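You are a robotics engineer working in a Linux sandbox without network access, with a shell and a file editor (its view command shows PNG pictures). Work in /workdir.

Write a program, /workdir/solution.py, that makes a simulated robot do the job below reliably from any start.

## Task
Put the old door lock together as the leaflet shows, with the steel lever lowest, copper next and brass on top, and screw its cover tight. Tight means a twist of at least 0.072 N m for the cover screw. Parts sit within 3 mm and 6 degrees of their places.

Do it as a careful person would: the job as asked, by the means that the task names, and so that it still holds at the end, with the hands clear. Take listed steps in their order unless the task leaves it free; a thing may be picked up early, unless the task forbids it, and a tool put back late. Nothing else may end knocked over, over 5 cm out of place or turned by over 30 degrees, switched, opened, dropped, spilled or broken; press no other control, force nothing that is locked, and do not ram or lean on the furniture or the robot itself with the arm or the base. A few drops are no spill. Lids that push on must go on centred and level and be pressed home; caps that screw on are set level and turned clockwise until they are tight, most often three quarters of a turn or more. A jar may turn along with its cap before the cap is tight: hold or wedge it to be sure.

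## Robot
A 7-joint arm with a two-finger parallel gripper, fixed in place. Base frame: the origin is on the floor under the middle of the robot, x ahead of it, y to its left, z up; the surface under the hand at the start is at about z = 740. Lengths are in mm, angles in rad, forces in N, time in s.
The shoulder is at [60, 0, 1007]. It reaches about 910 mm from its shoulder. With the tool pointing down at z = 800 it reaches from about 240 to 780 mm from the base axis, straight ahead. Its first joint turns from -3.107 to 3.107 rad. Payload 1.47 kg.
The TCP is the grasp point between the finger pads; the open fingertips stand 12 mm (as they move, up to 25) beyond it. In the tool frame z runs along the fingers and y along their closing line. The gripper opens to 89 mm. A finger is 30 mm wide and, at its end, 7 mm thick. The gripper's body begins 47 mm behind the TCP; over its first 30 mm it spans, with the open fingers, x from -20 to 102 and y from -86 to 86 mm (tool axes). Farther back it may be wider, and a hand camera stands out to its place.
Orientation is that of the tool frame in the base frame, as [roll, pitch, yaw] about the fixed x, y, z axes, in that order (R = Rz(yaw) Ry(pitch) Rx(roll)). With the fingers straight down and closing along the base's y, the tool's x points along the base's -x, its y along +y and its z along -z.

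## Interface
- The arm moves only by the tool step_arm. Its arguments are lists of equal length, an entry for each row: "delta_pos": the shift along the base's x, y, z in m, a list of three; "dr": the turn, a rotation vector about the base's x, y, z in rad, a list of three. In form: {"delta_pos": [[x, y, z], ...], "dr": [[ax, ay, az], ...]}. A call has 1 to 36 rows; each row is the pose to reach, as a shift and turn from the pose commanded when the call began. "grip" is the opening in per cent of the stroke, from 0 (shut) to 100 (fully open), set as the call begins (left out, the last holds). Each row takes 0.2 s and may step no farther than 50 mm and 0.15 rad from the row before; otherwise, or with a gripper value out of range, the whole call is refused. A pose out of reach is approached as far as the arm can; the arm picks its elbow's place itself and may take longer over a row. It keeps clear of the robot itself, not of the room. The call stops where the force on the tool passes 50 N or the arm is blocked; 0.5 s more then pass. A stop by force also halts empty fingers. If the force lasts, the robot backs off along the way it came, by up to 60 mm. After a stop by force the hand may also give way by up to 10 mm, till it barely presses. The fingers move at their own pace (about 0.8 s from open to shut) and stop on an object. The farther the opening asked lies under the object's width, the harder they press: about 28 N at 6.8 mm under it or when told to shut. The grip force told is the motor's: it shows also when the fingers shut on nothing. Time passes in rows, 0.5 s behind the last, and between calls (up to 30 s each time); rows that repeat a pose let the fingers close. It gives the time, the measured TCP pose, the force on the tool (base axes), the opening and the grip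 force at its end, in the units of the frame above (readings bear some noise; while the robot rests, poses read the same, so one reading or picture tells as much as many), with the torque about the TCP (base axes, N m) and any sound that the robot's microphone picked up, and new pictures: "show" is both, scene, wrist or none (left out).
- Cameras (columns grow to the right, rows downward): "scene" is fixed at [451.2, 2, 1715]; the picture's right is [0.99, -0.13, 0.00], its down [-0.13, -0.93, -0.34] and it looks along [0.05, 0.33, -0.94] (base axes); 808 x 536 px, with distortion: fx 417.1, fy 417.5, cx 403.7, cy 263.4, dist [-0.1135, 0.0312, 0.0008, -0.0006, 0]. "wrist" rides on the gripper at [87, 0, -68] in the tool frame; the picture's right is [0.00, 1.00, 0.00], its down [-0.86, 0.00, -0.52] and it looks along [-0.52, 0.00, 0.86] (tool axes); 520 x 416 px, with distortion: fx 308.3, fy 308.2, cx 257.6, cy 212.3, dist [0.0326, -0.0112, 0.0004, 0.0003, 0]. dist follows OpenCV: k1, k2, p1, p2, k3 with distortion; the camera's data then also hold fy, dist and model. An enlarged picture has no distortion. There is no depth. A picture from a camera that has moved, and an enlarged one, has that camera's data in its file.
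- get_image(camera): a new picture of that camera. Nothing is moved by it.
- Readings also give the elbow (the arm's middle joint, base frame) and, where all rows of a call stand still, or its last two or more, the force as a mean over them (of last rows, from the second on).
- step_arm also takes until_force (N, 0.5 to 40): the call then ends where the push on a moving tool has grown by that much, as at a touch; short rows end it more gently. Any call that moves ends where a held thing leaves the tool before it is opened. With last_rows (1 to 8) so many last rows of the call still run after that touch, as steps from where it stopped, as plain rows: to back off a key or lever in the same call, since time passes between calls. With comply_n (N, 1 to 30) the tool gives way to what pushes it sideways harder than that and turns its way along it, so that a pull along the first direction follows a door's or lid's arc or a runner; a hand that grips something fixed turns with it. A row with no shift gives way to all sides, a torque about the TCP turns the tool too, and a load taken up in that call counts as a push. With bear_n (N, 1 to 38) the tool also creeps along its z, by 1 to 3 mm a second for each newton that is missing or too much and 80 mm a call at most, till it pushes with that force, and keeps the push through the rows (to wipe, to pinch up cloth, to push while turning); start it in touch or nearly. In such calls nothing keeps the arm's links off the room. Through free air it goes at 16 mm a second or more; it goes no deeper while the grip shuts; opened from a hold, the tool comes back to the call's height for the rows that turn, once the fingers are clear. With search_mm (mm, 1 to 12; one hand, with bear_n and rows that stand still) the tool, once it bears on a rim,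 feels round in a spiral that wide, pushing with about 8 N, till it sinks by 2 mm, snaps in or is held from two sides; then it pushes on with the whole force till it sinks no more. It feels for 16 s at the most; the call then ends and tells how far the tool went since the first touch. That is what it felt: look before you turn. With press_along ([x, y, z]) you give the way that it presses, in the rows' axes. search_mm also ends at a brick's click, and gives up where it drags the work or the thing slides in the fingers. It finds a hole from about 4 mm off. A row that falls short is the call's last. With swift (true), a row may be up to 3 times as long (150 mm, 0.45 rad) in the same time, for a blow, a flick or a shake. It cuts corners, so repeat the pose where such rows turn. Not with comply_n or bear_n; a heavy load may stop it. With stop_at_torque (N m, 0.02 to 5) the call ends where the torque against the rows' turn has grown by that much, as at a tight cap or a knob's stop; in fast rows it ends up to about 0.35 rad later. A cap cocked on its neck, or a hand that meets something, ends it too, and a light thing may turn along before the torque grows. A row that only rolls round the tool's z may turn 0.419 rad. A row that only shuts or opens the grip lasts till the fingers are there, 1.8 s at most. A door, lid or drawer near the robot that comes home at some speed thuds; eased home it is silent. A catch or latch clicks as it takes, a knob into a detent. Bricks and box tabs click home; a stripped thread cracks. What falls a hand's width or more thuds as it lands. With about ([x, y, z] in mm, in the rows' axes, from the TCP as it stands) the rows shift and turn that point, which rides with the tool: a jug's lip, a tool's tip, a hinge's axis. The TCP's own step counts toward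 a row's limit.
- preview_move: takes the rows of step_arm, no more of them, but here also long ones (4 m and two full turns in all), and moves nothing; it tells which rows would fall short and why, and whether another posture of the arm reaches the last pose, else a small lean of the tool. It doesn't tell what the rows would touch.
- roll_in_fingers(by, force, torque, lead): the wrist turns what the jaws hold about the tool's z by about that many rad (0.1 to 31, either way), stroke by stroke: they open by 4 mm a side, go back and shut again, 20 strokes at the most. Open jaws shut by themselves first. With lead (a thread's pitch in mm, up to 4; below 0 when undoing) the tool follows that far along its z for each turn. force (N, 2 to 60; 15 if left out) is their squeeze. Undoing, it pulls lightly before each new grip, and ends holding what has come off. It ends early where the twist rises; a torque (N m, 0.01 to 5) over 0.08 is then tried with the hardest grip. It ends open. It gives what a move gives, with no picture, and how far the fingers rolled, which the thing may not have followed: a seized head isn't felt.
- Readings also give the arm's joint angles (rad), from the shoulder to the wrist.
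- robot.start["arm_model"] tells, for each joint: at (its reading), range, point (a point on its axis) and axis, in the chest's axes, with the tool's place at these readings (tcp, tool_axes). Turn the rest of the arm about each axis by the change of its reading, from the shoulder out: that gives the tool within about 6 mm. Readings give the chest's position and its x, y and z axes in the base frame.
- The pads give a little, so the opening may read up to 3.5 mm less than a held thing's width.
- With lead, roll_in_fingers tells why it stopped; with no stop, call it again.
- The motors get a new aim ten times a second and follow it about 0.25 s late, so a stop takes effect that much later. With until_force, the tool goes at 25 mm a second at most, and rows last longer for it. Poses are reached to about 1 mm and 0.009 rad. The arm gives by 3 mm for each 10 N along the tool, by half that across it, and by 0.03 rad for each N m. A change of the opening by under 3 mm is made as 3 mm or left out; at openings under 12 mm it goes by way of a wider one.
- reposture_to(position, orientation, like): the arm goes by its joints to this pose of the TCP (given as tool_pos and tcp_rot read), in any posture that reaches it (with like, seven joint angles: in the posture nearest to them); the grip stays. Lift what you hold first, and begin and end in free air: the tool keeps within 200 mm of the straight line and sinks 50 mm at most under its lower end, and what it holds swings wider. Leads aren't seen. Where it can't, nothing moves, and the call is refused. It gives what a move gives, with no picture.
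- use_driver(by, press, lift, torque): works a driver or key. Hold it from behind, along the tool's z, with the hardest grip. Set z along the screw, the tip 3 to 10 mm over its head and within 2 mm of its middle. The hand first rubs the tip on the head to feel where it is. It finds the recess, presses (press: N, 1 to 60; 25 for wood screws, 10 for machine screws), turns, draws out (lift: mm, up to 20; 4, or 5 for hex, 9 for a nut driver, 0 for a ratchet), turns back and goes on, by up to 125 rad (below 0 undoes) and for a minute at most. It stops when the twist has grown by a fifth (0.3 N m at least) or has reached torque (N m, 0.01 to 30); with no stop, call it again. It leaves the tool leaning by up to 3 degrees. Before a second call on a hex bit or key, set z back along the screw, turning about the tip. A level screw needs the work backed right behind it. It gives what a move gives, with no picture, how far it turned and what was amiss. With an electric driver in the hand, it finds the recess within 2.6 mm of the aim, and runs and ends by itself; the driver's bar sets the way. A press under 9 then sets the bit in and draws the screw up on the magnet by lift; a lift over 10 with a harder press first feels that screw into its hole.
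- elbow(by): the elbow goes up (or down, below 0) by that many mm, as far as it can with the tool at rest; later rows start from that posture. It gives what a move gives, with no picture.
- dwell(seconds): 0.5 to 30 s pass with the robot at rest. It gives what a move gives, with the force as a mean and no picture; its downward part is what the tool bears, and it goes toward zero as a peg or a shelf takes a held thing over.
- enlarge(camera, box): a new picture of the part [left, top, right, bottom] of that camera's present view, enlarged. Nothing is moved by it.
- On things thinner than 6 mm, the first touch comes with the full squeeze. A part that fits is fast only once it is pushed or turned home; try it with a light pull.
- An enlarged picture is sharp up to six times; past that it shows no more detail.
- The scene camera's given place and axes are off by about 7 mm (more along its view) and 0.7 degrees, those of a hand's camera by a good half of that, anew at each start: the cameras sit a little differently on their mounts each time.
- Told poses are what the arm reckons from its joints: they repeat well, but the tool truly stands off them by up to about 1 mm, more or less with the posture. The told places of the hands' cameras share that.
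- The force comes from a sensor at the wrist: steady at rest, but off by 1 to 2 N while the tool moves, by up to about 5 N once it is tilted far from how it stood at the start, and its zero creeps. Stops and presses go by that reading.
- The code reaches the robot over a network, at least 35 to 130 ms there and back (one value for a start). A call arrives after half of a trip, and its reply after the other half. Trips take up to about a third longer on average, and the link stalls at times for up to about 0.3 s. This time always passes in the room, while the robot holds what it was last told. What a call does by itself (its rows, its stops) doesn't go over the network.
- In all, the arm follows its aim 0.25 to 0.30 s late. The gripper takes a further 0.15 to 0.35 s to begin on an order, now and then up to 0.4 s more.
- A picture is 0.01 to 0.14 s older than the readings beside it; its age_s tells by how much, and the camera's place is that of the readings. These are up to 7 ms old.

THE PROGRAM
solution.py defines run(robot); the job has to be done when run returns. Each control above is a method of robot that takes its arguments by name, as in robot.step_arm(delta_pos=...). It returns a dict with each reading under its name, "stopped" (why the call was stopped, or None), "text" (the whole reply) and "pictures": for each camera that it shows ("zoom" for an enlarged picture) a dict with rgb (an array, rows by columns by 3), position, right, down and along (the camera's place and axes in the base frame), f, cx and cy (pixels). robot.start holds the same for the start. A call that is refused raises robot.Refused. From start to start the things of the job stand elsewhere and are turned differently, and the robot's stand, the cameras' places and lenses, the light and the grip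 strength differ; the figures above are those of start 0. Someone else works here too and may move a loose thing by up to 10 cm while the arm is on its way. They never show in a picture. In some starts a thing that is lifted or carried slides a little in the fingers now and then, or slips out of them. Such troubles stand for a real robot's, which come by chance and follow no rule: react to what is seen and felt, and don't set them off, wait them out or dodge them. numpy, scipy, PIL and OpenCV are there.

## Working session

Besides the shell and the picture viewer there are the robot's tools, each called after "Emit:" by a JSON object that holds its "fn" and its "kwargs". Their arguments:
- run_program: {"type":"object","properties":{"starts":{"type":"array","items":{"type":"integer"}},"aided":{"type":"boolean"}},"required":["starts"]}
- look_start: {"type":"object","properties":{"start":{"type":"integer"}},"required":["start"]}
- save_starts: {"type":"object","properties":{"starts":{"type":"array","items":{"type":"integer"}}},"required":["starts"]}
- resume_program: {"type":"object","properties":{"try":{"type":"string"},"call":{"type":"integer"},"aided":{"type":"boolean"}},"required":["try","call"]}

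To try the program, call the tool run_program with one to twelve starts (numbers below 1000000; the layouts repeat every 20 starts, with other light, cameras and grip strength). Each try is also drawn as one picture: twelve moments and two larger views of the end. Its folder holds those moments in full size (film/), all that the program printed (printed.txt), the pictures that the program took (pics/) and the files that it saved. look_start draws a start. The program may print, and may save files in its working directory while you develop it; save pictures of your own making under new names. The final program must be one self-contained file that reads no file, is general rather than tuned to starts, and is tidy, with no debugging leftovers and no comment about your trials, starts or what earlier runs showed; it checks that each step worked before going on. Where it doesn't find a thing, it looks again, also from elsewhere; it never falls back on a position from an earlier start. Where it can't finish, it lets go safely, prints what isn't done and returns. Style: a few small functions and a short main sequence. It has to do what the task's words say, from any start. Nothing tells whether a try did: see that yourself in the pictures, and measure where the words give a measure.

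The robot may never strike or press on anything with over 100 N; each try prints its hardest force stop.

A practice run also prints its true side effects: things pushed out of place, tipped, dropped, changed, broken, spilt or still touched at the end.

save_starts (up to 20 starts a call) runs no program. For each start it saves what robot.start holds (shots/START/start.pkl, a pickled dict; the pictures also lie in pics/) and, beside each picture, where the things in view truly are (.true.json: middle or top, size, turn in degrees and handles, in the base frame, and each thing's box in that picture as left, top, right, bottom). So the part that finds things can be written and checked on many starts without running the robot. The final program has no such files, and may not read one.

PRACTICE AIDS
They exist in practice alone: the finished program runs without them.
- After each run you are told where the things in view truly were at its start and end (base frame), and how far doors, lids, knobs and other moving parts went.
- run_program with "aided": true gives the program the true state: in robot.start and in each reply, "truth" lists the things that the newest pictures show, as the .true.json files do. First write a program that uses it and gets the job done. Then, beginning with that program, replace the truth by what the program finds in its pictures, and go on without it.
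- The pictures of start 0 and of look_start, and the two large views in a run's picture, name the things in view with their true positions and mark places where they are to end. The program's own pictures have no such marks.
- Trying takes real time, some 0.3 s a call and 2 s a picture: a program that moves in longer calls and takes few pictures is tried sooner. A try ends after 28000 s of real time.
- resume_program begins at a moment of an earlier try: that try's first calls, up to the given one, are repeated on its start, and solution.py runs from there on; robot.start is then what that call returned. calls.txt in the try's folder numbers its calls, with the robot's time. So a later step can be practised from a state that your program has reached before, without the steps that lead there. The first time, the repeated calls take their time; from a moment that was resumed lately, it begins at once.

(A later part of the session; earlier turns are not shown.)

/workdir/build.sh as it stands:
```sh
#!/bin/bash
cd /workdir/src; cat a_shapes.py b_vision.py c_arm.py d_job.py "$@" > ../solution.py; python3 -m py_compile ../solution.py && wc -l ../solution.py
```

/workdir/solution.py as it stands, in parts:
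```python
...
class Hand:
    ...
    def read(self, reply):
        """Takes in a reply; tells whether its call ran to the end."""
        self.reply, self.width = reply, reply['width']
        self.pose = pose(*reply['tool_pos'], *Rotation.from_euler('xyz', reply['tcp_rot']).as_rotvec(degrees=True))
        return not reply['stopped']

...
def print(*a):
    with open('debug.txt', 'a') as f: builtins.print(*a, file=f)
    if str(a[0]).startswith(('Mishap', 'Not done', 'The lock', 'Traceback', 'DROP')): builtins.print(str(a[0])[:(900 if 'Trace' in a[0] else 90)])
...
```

```bash
cd /workdir; cat src/c_arm.py; cat src/debug.py src/trial.py
```

```text
# ---------------------------------------------------------------- the hand

DOWN = pose(0, 0, 0, 180, 0, 0)
STROKE = 89.0


class Trouble(Exception):
    """A step did not work."""


def hand_pose(point, heading, lean=(0, 0, 0)):
    """The tool pointing down with its camera toward heading, then leant by a level rotation vector."""
    return pose(*point, *lean) @ spin(heading) @ DOWN


def lean_of(T):
    return swing(-UP, T[:3, 2])


def heading_of(T):
    return bearing((pose(0, 0, 0, *-lean_of(T)) @ T)[:3, 0])


def wrist_roll(T):
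    """The camera's side, counted from the side away from the robot; the wrist cannot pass 180."""
    return wrap(heading_of(T) - bearing(T[:3, 3]))


def path(start, goal, pace):
    """Poses pace mm apart on a straight line, with the wrist turning the way that its joint allows."""
    shift, lean = (goal - start)[:3, 3], lean_of(goal) - lean_of(start)
    roll = wrist_roll(goal) - wrist_roll(start) + wrap(bearing(goal[:3, 3]) - bearing(start[:3, 3]))
    count = int(max(norm(shift) / pace, (abs(roll) + norm(lean)) / 7)) + 1
    return [hand_pose(start[:3, 3] + share * shift, heading_of(start) + share * roll, lean_of(start) + share * lean)
            for share in np.linspace(0, 1, count + 1)[1:]]


def fingertips(width):
    """How far the fingertips stand beyond the TCP; they swing on 60 mm links."""
    return np.sqrt(60 ** 2 - (width / 2 - 7) ** 2) - 35.1


def hand_boxes(width):
    """The room that fingers, links, body, camera and wrist take, as pairs of corners in the tool's frame."""
    gap, tip = width / 2, fingertips(width)
    right = np.array([[(-15, gap, tip - 41), (15, gap + 7, tip)], [(-8, gap, tip - 41), (8, gap + 14.5, tip - 7)],
                      [(-20, 0, -77), (20, max(65, gap + 42), tip - 45)], [(-20, 0, -77), (102, 25, -47)],
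                      [(-45, 0, -200), (102, 50, -77)], [(-60, 0, -310), (60, 60, -200)]])
    return np.sort(np.stack([right, right * [1, -1, 1]], 1).reshape(-1, 2, 3), axis=1)


def swept(width):
    """Points over the fingers' ends as they shut on a width from 3 mm off, in the tool's frame."""
    x, y = np.mgrid[-15:16:3, 1:11:3].reshape(2, -1)
    return np.concatenate([np.c_[x, side * (width / 2 + y), 0 * x + fingertips(width)] for side in (-1, 1)])


def clash(T, boxes, points, margin):
    """How many of the points lie in or near boxes carried at T."""
    points, boxes = apply(inv(T), points), np.add(boxes, [[-margin], [margin]])
    points = points[((points > boxes[:, 0].min(0)) & (points < boxes[:, 1].max(0))).all(1)]
    return ((points > boxes[:, :1]) & (points < boxes[:, 1:])).all(2).sum()


def bottom(T, boxes):
    """The height of the lowest corner of boxes carried at T."""
    return T[2, 3] + (np.array(boxes) * T[2, :3]).min(1).sum(1).min()


def deepest(T, boxes):
    """The highest top that the hand can be over at T: its fingers may press on it a little, the rest keeps off."""
    return min(bottom(T, boxes[:4]) + 3, bottom(T, boxes[4:]) - 5)


class Hand:
    def __init__(self, robot):
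        self.robot, self.mount = robot, np.eye(4)
        self.read(robot.start)
        start = Picture(robot.start['pictures']['wrist'], self.mount)
        self.told_camera, self.lens = inv(self.pose) @ start.camera, start.lens
        self.size = np.array(start.rgb.shape[1::-1])
        self.shoulder = np.add(robot.start['chest position'], robot.start['arm_model']['point'][1])

    def read(self, reply):
        """Takes in a reply; tells whether its call ran to the end."""
        self.reply, self.width = reply, reply['width']
        self.pose = pose(*reply['tool_pos'], *Rotation.from_euler('xyz', reply['tcp_rot']).as_rotvec(degrees=True))
        return not reply['stopped']

    def reaches(self, T):
        wrist = apply(inv(T), self.shoulder) + [0, 0, 247]
        return (norm(wrist) > 270 and np.hypot(norm(wrist[:2]) - 76, wrist[2]) < 638
                and abs(wrist_roll(T)) < 160 and norm(lean_of(T)) < 75)

    def wound(self):
        """Whether the arm has wound itself about its shoulder, toward the end of its first joint."""
        return abs(self.reply['joint angles'][2]) > 0.9

    def reposture(self, T):
        """Goes to a pose in free air, with the arm in its plain posture, if it can."""
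        plain = [np.radians(bearing(T[:3, 3])), -0.3, 0, 2, 0, 1, 0]
        angles = Rotation.from_matrix(T[:3, :3]).as_euler('xyz')
        with suppress(self.robot.Refused):
            self.read(self.robot.reposture_to(position=T[:3, 3].tolist(), orientation=angles.tolist(), like=plain))

    def follow(self, poses, **options):
        """Runs through poses as seen from the measured one; tells whether nothing stopped the hand."""
        origin = self.pose
        for k in range(0, len(poses), 30):
            rows = poses[k:k + 30]
            shifts = [((T - origin)[:3, 3] / 1000).tolist() for T in rows]
            turns = [np.radians(turn_of(T @ inv(origin))).tolist() for T in rows]
            if not self.read(self.robot.step_arm(delta_pos=shifts, dr=turns, **options)):
                return False
            origin = rows[-1]
        return True

    def run_along(self, poses, **options):
        if not self.follow(poses + poses[-1:] * 2, **options):
            raise Trouble(self.reply['stopped'])
        if norm((self.pose - poses[-1])[:3, 3]) + norm(turn_of(inv(self.pose) @ poses[-1])) > 10:
            raise Trouble('the arm fell short')

    def go(self, goal, pace=30, **options):
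        self.run_along(path(self.pose, goal, pace), **options)

    def rise(self, height, **options):
        goal = raised(self.pose, height)
        return self.follow(path(self.pose, goal, 8) + [goal] * 2, **options)

    def settle(self, goal):
        """Goes to a pose and corrects what the readings show to be left over."""
        for _ in range(5):
            self.go(goal, pace=10)
            left = inv(goal) @ self.pose
            if norm(left[:2, 3]) < 0.2 and abs(left[2, 3]) < 0.4 and norm(turn_of(left)) < 0.2:
                break

    def lower(self, goal, beyond=0, up=UP):
        """Comes down the line through goal till it touches, at most so far beyond; returns the way left to goal."""
        start = (self.pose - goal)[:3, 3] @ up
        for height in np.linspace(start, -beyond, int(abs(start + beyond) / 9) + 2)[1:]:
            if not self.follow(path(self.pose, pose(*height * up) @ goal, 2), until_force=4):
                break
        return (self.pose - goal)[:3, 3] @ up

    def turn(self, angle, **options):
        """Turns clockwise, as seen from above; tells whether nothing stopped the hand."""
        shares = np.r_[np.linspace(0, 1, int(abs(angle) / 8.55) + 2)[1:], 1]
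        turns = np.outer(shares, -UP * np.radians(angle))
        return self.read(self.robot.step_arm(delta_pos=(0 * turns).tolist(), dr=turns.tolist(), **options))

    def lift_elbow(self):
        """Brings the elbow up and away from the robot's body, with the tool at rest."""
        for _ in range(8):
            height = self.reply['elbow'][2]
            self.read(self.robot.elbow(by=100))
            if self.reply['elbow'][2] < height + 1:
                break

    def grip(self, width):
        if abs(min(width, STROKE) - self.width) > 3:
            self.follow([self.pose] * 3, grip=float(min(width / STROKE * 100, 100)))

    def holds(self):
        """Whether something is between the fingers once they are at rest."""
        self.follow([self.pose] * 5)
        return self.width > 1.5

    def look(self, points, margin=np.inf):
        """A picture that frames the points with margin mm about them, as far as the camera's view goes."""
        seen = apply(inv(self.pose @ self.told_camera @ self.mount), points)
        depth = np.maximum(seen[:, 2:], 20)
        pixels = np.clip((seen / depth @ self.lens.T)[:, :2], 0, self.size)
        span = np.ptp(pixels, axis=0) + 2 * margin * self.lens[0, 0] / depth.mean()
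        half = self.size * np.clip((span / self.size).max(), 1 / 6, 1) / 2
        middle = np.clip((pixels.min(0) + pixels.max(0)) / 2, half, self.size - half)
        reply = self.robot.enlarge(camera='wrist', box=[int(v) for v in (*middle - half, *middle + half)])
        finger = pose(0, self.width / 2, fingertips(self.width), 0, 180, 0)
        fingers = [(FINGER, self.pose @ spin(side) @ finger) for side in (0, 180)]
        return Picture(reply['pictures']['zoom'], self.mount, fingers)

    def viewpoint(self, target, distance):
        """The pose that has the camera straight over the target, with the fingers out of the way."""
        T = hand_pose((0, 0, 0), bearing(target)) @ pose(0, 0, 0, 0, 24, 0)
        T[:3, 3] = target + distance * UP - T[:3, :3] @ self.told_camera[:3, 3]
        return T


# ================================================================ development only
import pickle, time, traceback
np.set_printoptions(precision=2, suppress=True, linewidth=200)
_locate, _run, LOG, _B = locate, run, [], []
SHAPES = {'CASE': CASE, 'COVER': COVER, 'HUB': HUB, 'DEAD_BOLT': DEAD_BOLT, 'LATCH': LATCH, 'SCREW': SCREW, 'SCREW_CORE': SCREW_CORE, 'ROSE': ROSE, 'KEY': KEY, 'KNOB': KNOB, 'RACK': RACK, 'TRAY': TRAY, 'RAILS': RAILS, 'DRIVER': DRIVER, 'FINGER': FINGER, 'LEAFLET': LEAFLET}
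def _name(shape):
    for k, v in SHAPES.items():
        if v is shape: return k
    return 'LEVER%d' % round(-shape.low[1] - 1) if abs(shape.high[2] - 4) < .1 else 'X'
def _cf(T):
    c = _B[0].case.pose
    return T if c is None else inv(c) @ T
def locate(pictures, shape, T, sigma, others=(), frame=None, wary=False):
    t = time.process_time()
    R, fit = _locate(pictures, shape, T, sigma, others, frame, wary)
    n = len(LOG)
    LOG.append(dict(pictures=[(p.data, p.mount) for p in pictures], shape=_name(shape), T=T, sigma=sigma, others=[(_name(s), P) for s, P in others], frame=frame, wary=wary, R=R, fit=fit))
    print(f'      [{n}] {_name(shape)} fit {fit:.2f} at {apply(_cf(R), shape.middle).round()} moved {apply(_cf(R), shape.middle) - apply(_cf(T), shape.middle)} {turn_of(inv(T) @ R)} {time.process_time() - t:.1f}s')
    return R, fit
_init = Picture.__init__
def _picture(self, data, mount, fingers=()):
    _init(self, data, mount, fingers)
    self.data, self.mount = dict(data, fingers=[T for _, T in fingers], rgb=cv2.imencode('.jpg', data['rgb'], [cv2.IMWRITE_JPEG_QUALITY, 97, cv2.IMWRITE_JPEG_SAMPLING_FACTOR, cv2.IMWRITE_JPEG_SAMPLING_FACTOR_444])[1]), mount
Picture.__init__ = _picture
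def _wrap(owner, name, before=None, after=None):
    f = getattr(owner, name) if owner else globals()[name]
    def g(*a, **k):
        if before: before(*a, **k)
        r = f(*a, **k)
        if after: after(r, *a, **k)
        return r
    setattr(owner, name, g) if owner else globals().__setitem__(name, g)
_N = [0]
def _st(h): r = h.reply; return f"t {r['time']} F {r['force']} M {r['moment']} w {r['width']}"
_TRUE = {}
def _truth(t):
    return [(v['centre'], v['yaw'], 'tilt', v['tilt'], v['foot_top_z']) for k, v in _TRUE.items() if k.endswith(t.name)]
def _spy(s, robot):
    _B.append(s)
    f = robot.enlarge
    def g(**k):
        r = f(**k)
        for v in r.get('truth') or []: _TRUE[v['name']] = v
        return r
    robot.enlarge = g
_wrap(Bench, '__init__', before=_spy)
_wrap(Bench, 'match', after=lambda r, b, t, *a: print('    match', t.name, round(r[1], 2), apply(r[0], t.shape.middle).round(), r[0][:3, 2]))
_wrap(Hand, 'grip', after=lambda r, h, w: w == 0 and print('   shut', h.width))
_wrap(Hand, 'read', after=lambda r, h, reply: (not r and 'as much as was asked' not in reply['stopped'] and print('   STOP', reply['stopped'][:150], _st(h)), [print('   SOUND', l) for l in reply.get('text', '').split('\n') if l.startswith(('sound', 'heard'))]))
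_wrap(Hand, 'lower', after=lambda r, h, goal, **k: print(f'   lowered {r:.2f}', apply(inv(goal), h.pose[:3, 3])[:2], _st(h)))
_wrap(Hand, 'turn', after=lambda r, h, a, **k: print('   stroke', _st(h)) if not k and a > 0 else k and print(f'   turn {a} tip', apply(inv(_B[0].parts[7].pose) @ h.pose, _B[0].held[:3, 3]), _st(h), h.reply['joint angles']))
_wrap(Bench, 'calibrate', after=lambda r, b, rough: print('calibrated', b.case.pose[:3, 3], round(bearing(b.case.pose[:3, 0]), 2), b.hand.mount[:3, 3], turn_of(b.hand.mount)))
_wrap(Bench, 'look_over', before=lambda b, p, d, *a: print('  over', np.round(p), d))
_wrap(Bench, 'changes', after=lambda r, b, t: print('  changes', np.round(t.last_seen), r.tolist()))
_wrap(Bench, 'survey', after=lambda r, b, w, *a: [print('  found', t.name, None if t.pose is None else (apply(t.pose, t.shape.middle).round(), round(bearing(t.pose[:3, 0]))), _truth(t)) for t in w])
def _pitch(T): return round(np.degrees(np.arctan2(T[2, 0], -T[2, 2])))
def _plan_said(h, b, t):
    T = t.pose @ h.turn @ h.tool
    print('   plan', 'WORK' if h.works else 'pinch' if h.give == 3.5 else 'GRAB', round(h.width, 1), 'tip', apply(h.tool, (0, 0, fingertips(h.width))).round(), 'pitch', _pitch(T), 'slant', round(np.degrees(np.arcsin(T[2, 1]))), 'roll', round(wrist_roll(T)), 'play', h.play, 'clash', [int(clash(T, hand_boxes(h.width + h.play), b.obstacles(t), m)) for m in (0.5, 2, 6)], 'up', t.pose[2, :3])
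_wrap(Bench, 'plan', after=_plan_said)
_wrap(Bench, 'unwind', before=lambda b: print('   unwind', b.hand.reply['joint angles']), after=lambda r, b: print('       ->', b.hand.reply['joint angles']))
_wrap(Bench, 'pick', before=lambda b, t: print('== pick', t.name, b.hand.reply['time']))
_wrap(Bench, 'put', before=lambda b, *a, **k: print('== put', b.load.name, b.hand.reply['time']))
_wrap(Hand, 'lift_elbow', before=lambda h: print('   elbow', h.reply['elbow'], h.reply['joint angles']), after=lambda r, h: print('      ->', h.reply['elbow'], h.reply['joint angles']))
_wrap(Bench, 'inspect', after=lambda r, b, t, *a: print('  inspected', t.name, round(r[1], 2), (apply(r[0], t.shape.middle).round(1), 'up', r[0][2, :3], round(bearing(r[0][:3, 0])), 'log', len(LOG) - 1), _truth(t)))
_wrap(Bench, 'free_place', after=lambda r, b, loose, rest: print('== lay', b.load.name, 'at', _cf(r)[:2, 3].round(), round(bearing(_cf(r)[:3, 0])), 'tilt', round(angle_between(loose[2, :3], UP)), 'fall', round(apply(loose, b.load.shape.hull)[:, 2].min()), 'lean', _pitch(loose @ inv(b.held)), 'roll', round(wrist_roll(r @ loose @ inv(b.held))), 'rest', rest[2, :3]))
_wrap(Bench, 'check', before=lambda b, t, *a, **k: print('   check'))
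_wrap(Bench, 'measure', before=lambda b, *a: _N.__setitem__(0, b.held), after=lambda r, b, *a: print('   held', apply(b.held, b.load.shape.middle) - apply(_N[0], b.load.shape.middle), turn_of(b.held @ inv(_N[0])), _st(b.hand)))
_wrap(None, 'run_down', before=lambda b, s: print('== run down', b.hand.reply['time']))
_wrap(None, 'sweep', before=lambda b, s: print('== sweep', b.hand.reply['time']))
_wrap(None, 'guesses', after=lambda r, p, shape, frame, T, sigma, o, c: sigma[5] > 500 and sigma[0] > 70 and print('    guess', _name(shape), [(round(float(s), 2), *map(int, x[:2])) for s, x in r[0]]))
def _colour(r, picture, T):
    face = np.mgrid[-36:-8:2, -8:9:2, 3:4].reshape(3, -1).T
    c = np.median(picture.sample(picture.rgb, apply(T, face))[0], axis=0) + 1
    print('    colour', r, c, c[1:] / c[0])
_wrap(None, 'metal', after=_colour)
import builtins
def print(*a):
    with open('debug.txt', 'a') as f: builtins.print(*a, file=f)
    if str(a[0]).startswith(('Mishap', 'Not done', 'The lock', 'Traceback', 'DROP')): builtins.print(str(a[0])[:(900 if 'Trace' in a[0] else 90)])
def run(robot):
    try:
        _run(robot)
    except Exception:
        print(traceback.format_exc())
    finally:
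        pickle.dump(LOG, open('log.pkl', 'wb'))


# parts are laid on a wrong side or released on purpose, to try the recovery
_rng = np.random.default_rng()
_INNER = ['hub', 'dead bolt', 'latch bolt', 'steel lever', 'copper lever', 'brass lever']
if _rng.random() < 0.62:
    SKIP, _names = {'screw', 'screwdriver', 'rose', 'key', 'knob', 'cover'}, _rng.choice(_INNER, 4, replace=False)
else:
    SKIP, _names = {*_INNER[1:], 'screwdriver'}, ['knob', *_rng.choice(['cover', 'screw', 'rose', 'key'], 2, replace=False)]
FLIP = {}
DROP = {str(n): _rng.choice([_rng.uniform(0, 0.12), _rng.uniform(0.8, 1), _rng.uniform(0.6, 1)]) for n in _names}
ATTEMPTS = 5
_along, _grips, _persist = Hand.run_along, Thing.grips, Bench.persist
def _run_along(self, poses, **options):
    b = _B[0]
    if b.load is not None and b.load.name in DROP and len(poses) > 4:
        share = DROP.pop(b.load.name)
        way = np.cumsum([norm((B - A)[:3, 3]) for A, B in zip([self.pose] + poses, poses)])
        k = max(1, int(np.searchsorted(way, share * way[-1])))
        _along(self, poses[:k])
        print(f'DROP {b.load.name} share {share:.2f} at {apply(_cf(self.pose @ b.held), b.load.shape.middle).round()}')
        self.follow([self.pose] * 3, grip=min(100.0, (self.width + 8) / STROKE * 100))
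        self.follow([self.pose] * 3, grip=0.0)
        raise Trouble('released')
    _along(self, poses, **options)
Hand.run_along = _run_along
def _spoil(bench, part):
    if part.pose is None: bench.search(part)
    sides, k = part.sides, _rng.choice(FLIP[part.name])
    print(f'DROP {part.name} onto side {k} {sides[k][2, :3]}')
    part.sides, Thing.grips = [sides[k], *sides], lambda t: []
    try:
        bench.pick(part); bench.lay()
    finally:
        part.sides, Thing.grips = sides, _grips
def _go_on(self, step, thing=None):
    if thing is None: return _persist(self, step)
    if thing.name in SKIP or step is run_down: return
    if thing.name in FLIP:
        try: _spoil(self, thing)
        except Trouble as t:
            print('Mishap in spoiling', t); self.recover()
        print('== spoilt')
    try:
        _persist(self, step, thing)
    except Trouble as t:
        print('Not done:', t)
        if thing.name == 'cover': raise
Bench.persist = _go_on
```

```bash
cd /workdir; ./build.sh debug.py trial.py
```

```text
1617 ../solution.py
```

Emit:
{"fn": "run_program", "kwargs": {"starts": [41,42,43,44], "aided": true}}

```text
start 41: the program ran to its end; ended at 1601 s after 595 calls; force stops 0; side effects: none; picture: runs/032_start41/film.png
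truly, at the start (base frame, mm): latch bolt middle [347.0, 672.0, 747.0], turned -23.0 degrees; dead bolt middle [318.0, 572.0, 748.0], turned -33.0 degrees; spindle hub middle [612.0, 363.0, 750.0], turned -59.0 degrees; steel lever middle [219.0, 481.0, 755.0], turned -45.0 degrees; copper lever middle [258.0, 520.0, 755.0], turned -45.0 degrees; brass lever middle [179.0, 441.0, 755.0], turned -45.0 degrees; lock cover middle [541.0, 119.0, 748.0], turned -25.0 degrees; knob rose middle [732.0, 298.0, 744.0], turned -35.0 degrees; door knob middle [668.0, 194.0, 781.0], turned -45.0 degrees; door key middle [612.0, 251.0, 777.0], turned -45.0 degrees; cover screw middle [566.0, 297.0, 766.0], turned -45.0 degrees; cross screwdriver middle [310.0, 267.0, 755.0], turned 134.0 degrees; acorn finial middle [21.0, 622.0, 778.0], turned -45.0 degrees
truly, at the end (base frame, mm): latch bolt middle [347.0, 672.0, 747.0], turned -23.0 degrees; dead bolt middle [318.0, 572.0, 748.0], turned -33.0 degrees; steel lever middle [219.0, 481.0, 755.0], turned -45.0 degrees; copper lever middle [258.0, 520.0, 755.0], turned -45.0 degrees; brass lever middle [179.0, 441.0, 755.0], turned -45.0 degrees; lock cover middle [427.0, 378.0, 785.0], turned -45.0 degrees; knob rose middle [471.0, 377.0, 785.0], turned 25.0 degrees; door knob middle [471.0, 377.0, 801.0], turned -46.0 degrees; door key middle [397.0, 347.0, 794.0], turned -46.0 degrees; cover screw middle [409.0, 410.0, 779.0], turned 90.0 degrees; cross screwdriver middle [310.0, 267.0, 755.0], turned 134.0 degrees; leaflet middle [682.0, 599.0, 873.0], turned -55.0 degrees
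DROP rose share 0.83 at [79. 56. 51.]
Mishap with the rose: released
DROP key share 0.05 at [221.  42.  68.]
Mishap with the key: released
DROP knob share 0.86 at [91. 33. 82.]
Mishap with the knob: released
Mishap with the knob: it does not go in
The lock is put together; its screw held 0.00 N m.

start 42: the program ran to its end; ended at 1648 s after 630 calls; force stops 0; side effects: none; picture: runs/032_start42/film.png
truly, at the start (base frame, mm): latch bolt middle [368.0, 650.0, 747.0], turned -42.0 degrees; dead bolt middle [324.0, 557.0, 748.0], turned -34.0 degrees; spindle hub middle [560.0, 454.0, 750.0], turned -69.0 degrees; steel lever middle [219.0, 481.0, 755.0], turned -45.0 degrees; copper lever middle [258.0, 521.0, 755.0], turned -45.0 degrees; brass lever middle [179.0, 441.0, 755.0], turned -45.0 degrees; lock cover middle [520.0, 125.0, 748.0], turned -62.0 degrees; knob rose middle [742.0, 280.0, 744.0], turned -59.0 degrees; door knob middle [668.0, 194.0, 781.0], turned -45.0 degrees; door key middle [612.0, 251.0, 777.0], turned -45.0 degrees; cover screw middle [566.0, 297.0, 766.0], turned -45.0 degrees; cross screwdriver middle [308.0, 296.0, 755.0], turned 147.0 degrees
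truly, at the end (base frame, mm): latch bolt middle [368.0, 650.0, 747.0], turned -42.0 degrees; dead bolt middle [324.0, 557.0, 748.0], turned -34.0 degrees; steel lever middle [219.0, 481.0, 755.0], turned -45.0 degrees; copper lever middle [258.0, 521.0, 755.0], turned -45.0 degrees; brass lever middle [179.0, 441.0, 755.0], turned -45.0 degrees; lock cover middle [428.0, 378.0, 785.0], turned -45.0 degrees; knob rose middle [472.0, 376.0, 785.0], turned -42.0 degrees; door knob middle [473.0, 377.0, 801.0], turned -45.0 degrees; door key middle [401.0, 346.0, 794.0], turned -45.0 degrees; cover screw middle [409.0, 410.0, 779.0], turned 119.0 degrees; cross screwdriver middle [308.0, 296.0, 755.0], turned 147.0 degrees; leaflet middle [692.0, 587.0, 873.0], turned -57.0 degrees
Mishap with the hub: stopped in row 6: the held thing left the tool; the commanded pose is
DROP screw share 0.98 at [-36.   9.  46.]
Mishap with the screw: released
Mishap with the screw: stopped in row 3: the held thing left the tool; the commanded pose 
Mishap with the screw: something was in the way of the fingers
Mishap with the screw: it is not in the fingers
DROP rose share 0.06 at [291. 152.  38.]
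Mishap with the rose: released
DROP knob share 0.08 at [300.  40.  82.]
Mishap with the knob: released
The lock is put together; its screw held 0.00 N m.

start 43: the program ran to its end; ended at 719 s after 348 calls; force stops 0; side effects: none; picture: runs/032_start43/film.png
truly, at the start (base frame, mm): latch bolt middle [444.0, 657.0, 747.0], turned -38.0 degrees; dead bolt middle [282.0, 625.0, 748.0], turned -41.0 degrees; spindle hub middle [578.0, 401.0, 750.0], turned -62.0 degrees; steel lever middle [219.0, 481.0, 755.0], turned -45.0 degrees; copper lever middle [263.0, 509.0, 755.0], turned -50.0 degrees; brass lever middle [179.0, 441.0, 755.0], turned -45.0 degrees; lock cover middle [548.0, 129.0, 748.0], turned -42.0 degrees; knob rose middle [706.0, 269.0, 744.0], turned -42.0 degrees; door knob middle [668.0, 194.0, 781.0], turned -45.0 degrees; door key middle [612.0, 251.0, 777.0], turned -45.0 degrees; cover screw middle [566.0, 297.0, 766.0], turned -45.0 degrees; cross screwdriver middle [335.0, 298.0, 755.0], turned 127.0 degrees; leaflet middle [709.0, 475.0, 873.0], turned -44.0 degrees
truly, at the end (base frame, mm): latch bolt middle [444.0, 657.0, 747.0], turned -38.0 degrees; dead bolt middle [282.0, 625.0, 748.0], turned -41.0 degrees; steel lever middle [219.0, 481.0, 755.0], turned -45.0 degrees; copper lever middle [263.0, 509.0, 755.0], turned -50.0 degrees; brass lever middle [179.0, 441.0, 755.0], turned -45.0 degrees; lock cover middle [428.0, 378.0, 785.0], turned -45.0 degrees; knob rose middle [472.0, 377.0, 785.0], turned -93.0 degrees; door knob middle [472.0, 377.0, 801.0], turned 50.0 degrees; door key middle [400.0, 346.0, 794.0], turned -45.0 degrees; cover screw middle [409.0, 410.0, 779.0], turned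 90.0 degrees; cross screwdriver middle [335.0, 298.0, 755.0], turned 127.0 degrees; leaflet middle [709.0, 475.0, 873.0], turned -44.0 degrees
DROP cover share 0.10 at [261. -90.  42.]
Mishap with the cover: released
DROP rose share 0.03 at [273. 120.  37.]
Mishap with the rose: released
DROP knob share 0.84 at [92. 32. 82.]
Mishap with the knob: released
The lock is put together; its screw held 0.00 N m.

start 44: the program ran to its end; ended at 927 s after 422 calls; force stops 0; side effects: none; picture: runs/032_start44/film.png
truly, at the start (base frame, mm): latch bolt middle [693.0, 211.0, 747.0], turned -93.0 degrees; dead bolt middle [636.0, 192.0, 748.0], turned -82.0 degrees; spindle hub middle [698.0, -226.0, 750.0], turned -57.0 degrees; steel lever middle [495.0, 185.0, 755.0], turned -90.0 degrees; copper lever middle [557.0, 185.0, 755.0], turned -89.0 degrees; brass lever middle [438.0, 185.0, 755.0], turned -90.0 degrees; lock cover middle [471.0, -289.0, 748.0], turned -78.0 degrees; knob rose middle [789.0, -243.0, 744.0], turned -80.0 degrees; door knob middle [610.0, -335.0, 781.0], turned -90.0 degrees; door key middle [610.0, -255.0, 777.0], turned -90.0 degrees; cover screw middle [610.0, -190.0, 766.0], turned -90.0 degrees; cross screwdriver middle [433.0, -53.0, 755.0], turned 91.0 degrees
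truly, at the end (base frame, mm): latch bolt middle [600.0, 10.0, 768.0], turned -90.0 degrees; dead bolt middle [554.0, -14.0, 769.0], turned -90.0 degrees; spindle hub middle [600.0, -67.0, 771.0], turned 90.0 degrees; steel lever middle [553.0, -34.0, 765.0], turned -90.0 degrees; copper lever middle [553.0, -35.0, 768.0], turned -90.0 degrees; brass lever middle [552.0, -35.0, 771.0], turned -89.0 degrees; lock cover middle [471.0, -289.0, 748.0], turned -78.0 degrees; knob rose middle [789.0, -243.0, 744.0], turned -80.0 degrees; door knob middle [610.0, -335.0, 781.0], turned -90.0 degrees; door key middle [610.0, -255.0, 777.0], turned -90.0 degrees; cover screw middle [610.0, -190.0, 766.0], turned -90.0 degrees; leaflet middle [836.0, 39.0, 873.0], turned -90.0 degrees; cross screwdriver middle [433.0, -53.0, 755.0], turned 91.0 degrees
DROP latch bolt share 0.84 at [-96.  53.  42.]
Mishap with the latch bolt: released
DROP steel lever share 0.82 at [-54. -31.  27.]
Mishap with the steel lever: released
DROP copper lever share 0.90 at [-27. -17.  27.]
Mishap with the copper lever: released
DROP brass lever share 0.09 at [-221. -132.   35.]
Mishap with the brass lever: released
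The lock is put together; its screw held 0.00 N m.
```

```bash
cd /workdir; grep -n "GRAB\|caught\|STOP" runs/032_*/debug.txt | cut -c1-220 | head -30; echo; grep -n -A40 "== pick key" runs/032_start41/debug.txt | grep -v "^\S*\s*\[" | cut -c1-200 | head -40; grep -n "KEY fit" runs/032_start41/debug.txt | tail -4 | cut -c1-200; cat truths.txt | grep -o "door key middle \[[^]]*\]" | sort | uniq -c | sort -rn | head -20
```

```text
runs/032_start42/debug.txt:392:   STOP stopped in row 6: the held thing left the tool; the commanded pose is now the measured one t 209.9 F [0.2, -0.1, 0.3] M [0.02, 0.04, 0.0] w 0.0
runs/032_start42/debug.txt:1001:   STOP stopped in row 3: the held thing left the tool; the commanded pose is now the measured one t 572.5 F [0.7, 0.0, 0.8] M [0.03, 0.12, -0.02] w 0.0
runs/032_start42/debug.txt:1674:   plan GRAB 5.0 tip [-8. 10. 10.] pitch -15 slant 0 roll 88 play 6 clash [0, 0, 14] up [ 0. -0. -1.]
runs/032_start42/debug.txt:1679:   STOP stopped in row 6: the held thing left the tool; the commanded pose is now the measured one t 821.7 F [0.5, -0.2, 0.8] M [0.06, 0.07, -0.01] w 0.0
runs/032_start42/debug.txt:2123:   plan GRAB 5.0 tip [ 2. 11. 16.] pitch 15 slant 0 roll -81 play 6 clash [0, 0, 18] up [ 0. -0. -1.]
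runs/032_start42/debug.txt:2847:   STOP stopped in row 10: it sank and bears again, or is held from two sides; the commanded pose is now the measured one t 1371.5 F [1.7, 0.3, 1.8] M [0.01, 0.14, -0.03] w 9.0
runs/032_start42/debug.txt:2869:   STOP stopped in row 10: it sank and bears again, or is held from two sides; the commanded pose is now the measured one t 1411.8 F [1.1, 0.0, 0.8] M [0.05, 0.15, 0.0] w 9.0

702:== pick key 508.5
703-   plan WORK 4 tip [ 0.  0. 48.] pitch 0 slant 0 roll 112 play 9 clash [0, 0, 0] up [-0.   -0.01  1.  ]
706-   lowered -0.22 [-0.53 -0.23] t 524.0 F [-0.4, -0.8, 0.4] M [0.1, -0.05, -0.01] w 12.5
707-   shut 4.1
713-   held [-0.05  0.03 -0.05] [-0.2   0.09  0.22] t 528.4 F [-0.5, -0.7, 0.1] M [0.1, -0.07, -0.01] w 4.1
714-== put key 528.4
715-DROP key share 0.05 at [221.  42.  68.]
716-Mishap with the key: released
717-   unwind [0.267, 0.52, 0.202, 1.525, -0.11, 1.108, -1.859]
718-       -> [0.723, -0.328, 0.087, 2.096, -0.005, 0.956, 0.093]
--
800:== pick key 550.5
801-   plan WORK 4 tip [ 0.  0. 48.] pitch -1 slant 0 roll 113 play 9 clash [0, 0, 0] up [ 0.03 -0.    1.  ]
804-   lowered 0.69 [ 0.79 -0.07] t 576.4 F [-0.5, -0.5, 0.6] M [0.06, -0.07, 0.01] w 12.7
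805-   shut 4.1
811-   held [ 0.17 -0.15  0.11] [-0.08  0.03  0.03] t 580.9 F [-0.4, -0.5, 0.4] M [0.09, -0.06, -0.01] w 4.1
812-== put key 580.9
818-   held [-0.02  0.09  0.03] [-0.12  0.21  0.09] t 585.2 F [-0.4, -0.6, 0.5] M [0.09, -0.05, 0.0] w 4.1
820-   lowered 2.22 [-0.15  0.28] t 597.5 F [-0.4, -0.5, 1.2] M [0.07, -0.03, 0.0] w 4.1
821-   check
823-== pick knob 600.8
824-   plan WORK 50.4 tip [ 0.  0. 50.] pitch 0 slant 0 roll 28 play 9 clash [0, 0, 0] up [-0.   -0.01  1.  ]
827-   lowered -0.32 [ 0.37 -0.48] t 616.6 F [-0.2, -0.7, 0.9] M [0.11, -0.03, -0.02] w 59.5
828-   shut 49.9
834-   held [-0.52 -0.79  0.2 ] [-0.36 -0.24  0.08] t 621.6 F [-0.3, -0.7, -0.8] M [0.12, -0.04, -0.02] w 49.9
835-== put knob 621.6
836-DROP knob share 0.86 at [91. 33. 82.]
837-Mishap with the knob: released
838-   unwind [0.796, 0.367, -0.188, 1.726, 0.091, 1.052, -0.209]
839-       -> [0.733, -0.33, 0.08, 2.1, -0.017, 0.953, 0.094]
815:      [527] KEY fit 0.62 at [  5. -42.  57.] moved [ 0.03 -0.01 -0.02] [ 0.02  0.05 -0.01] 0.2s
816:      [528] KEY fit 0.64 at [  5. -43.  58.] moved [ 0.6  -0.19 -0.74] [ 0.49  0.6  -0.05] 0.3s
817:      [529] KEY fit 0.64 at [  5. -43.  58.] moved [ 0.04  0.06 -0.05] [-0.14  0.12  0.01] 0.1s
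822:      [531] KEY fit 0.68 at [  4. -41.  34.] moved [0.38 0.27 0.3 ] [ 0.37  0.17 -0.1 ] 0.2s
```

View /workdir/runs/032_start41/film.png

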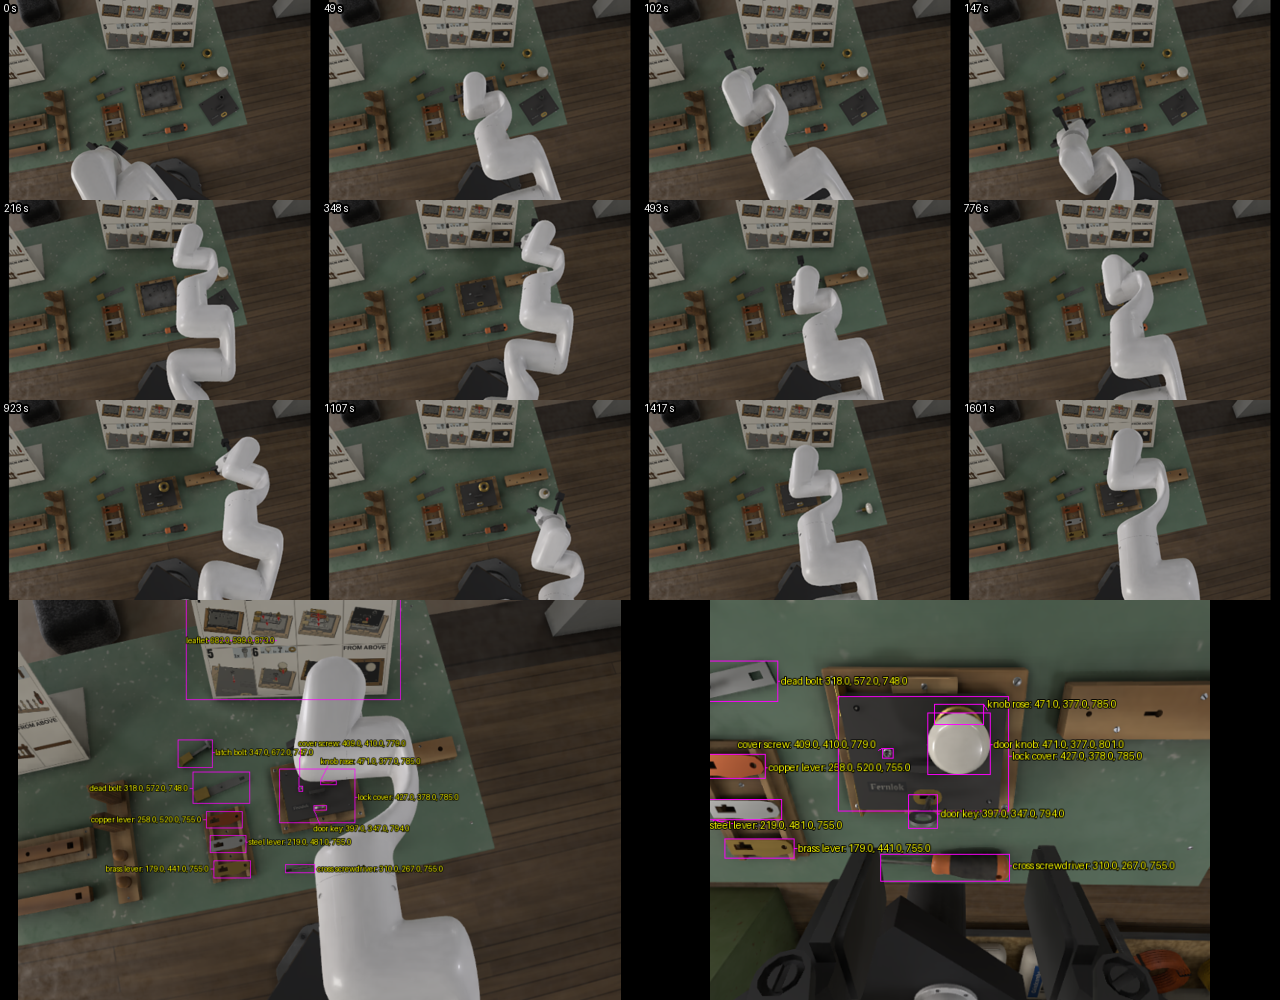

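```bash
cd /workdir; ./build.sh; awk 'length>120' solution.py | wc -l; python3 -m pyflakes solution.py 2>/dev/null; python3 - <<'E'
import ast,re
s=open('solution.py').read(); t=ast.parse(s)
names=set()
for n in ast.walk(t):
    if isinstance(n,(ast.FunctionDef,ast.ClassDef)): names.add(n.name)
    if isinstance(n,(ast.Import,ast.ImportFrom)): names|={(a.asname or a.name) for a in n.names}
    if isinstance(n,ast.Name) and isinstance(n.ctx,ast.Store): names.add(n.id)
print([n for n in names if len(re.findall(r'\b'+re.escape(n)+r'\b',s))<2])
E
grep -n "open(\|pickle\|truth\|debug" solution.py; rm -rf old/src_033; cp -r src old/src_033
```

```text
1479 ../solution.py
0
[]
```

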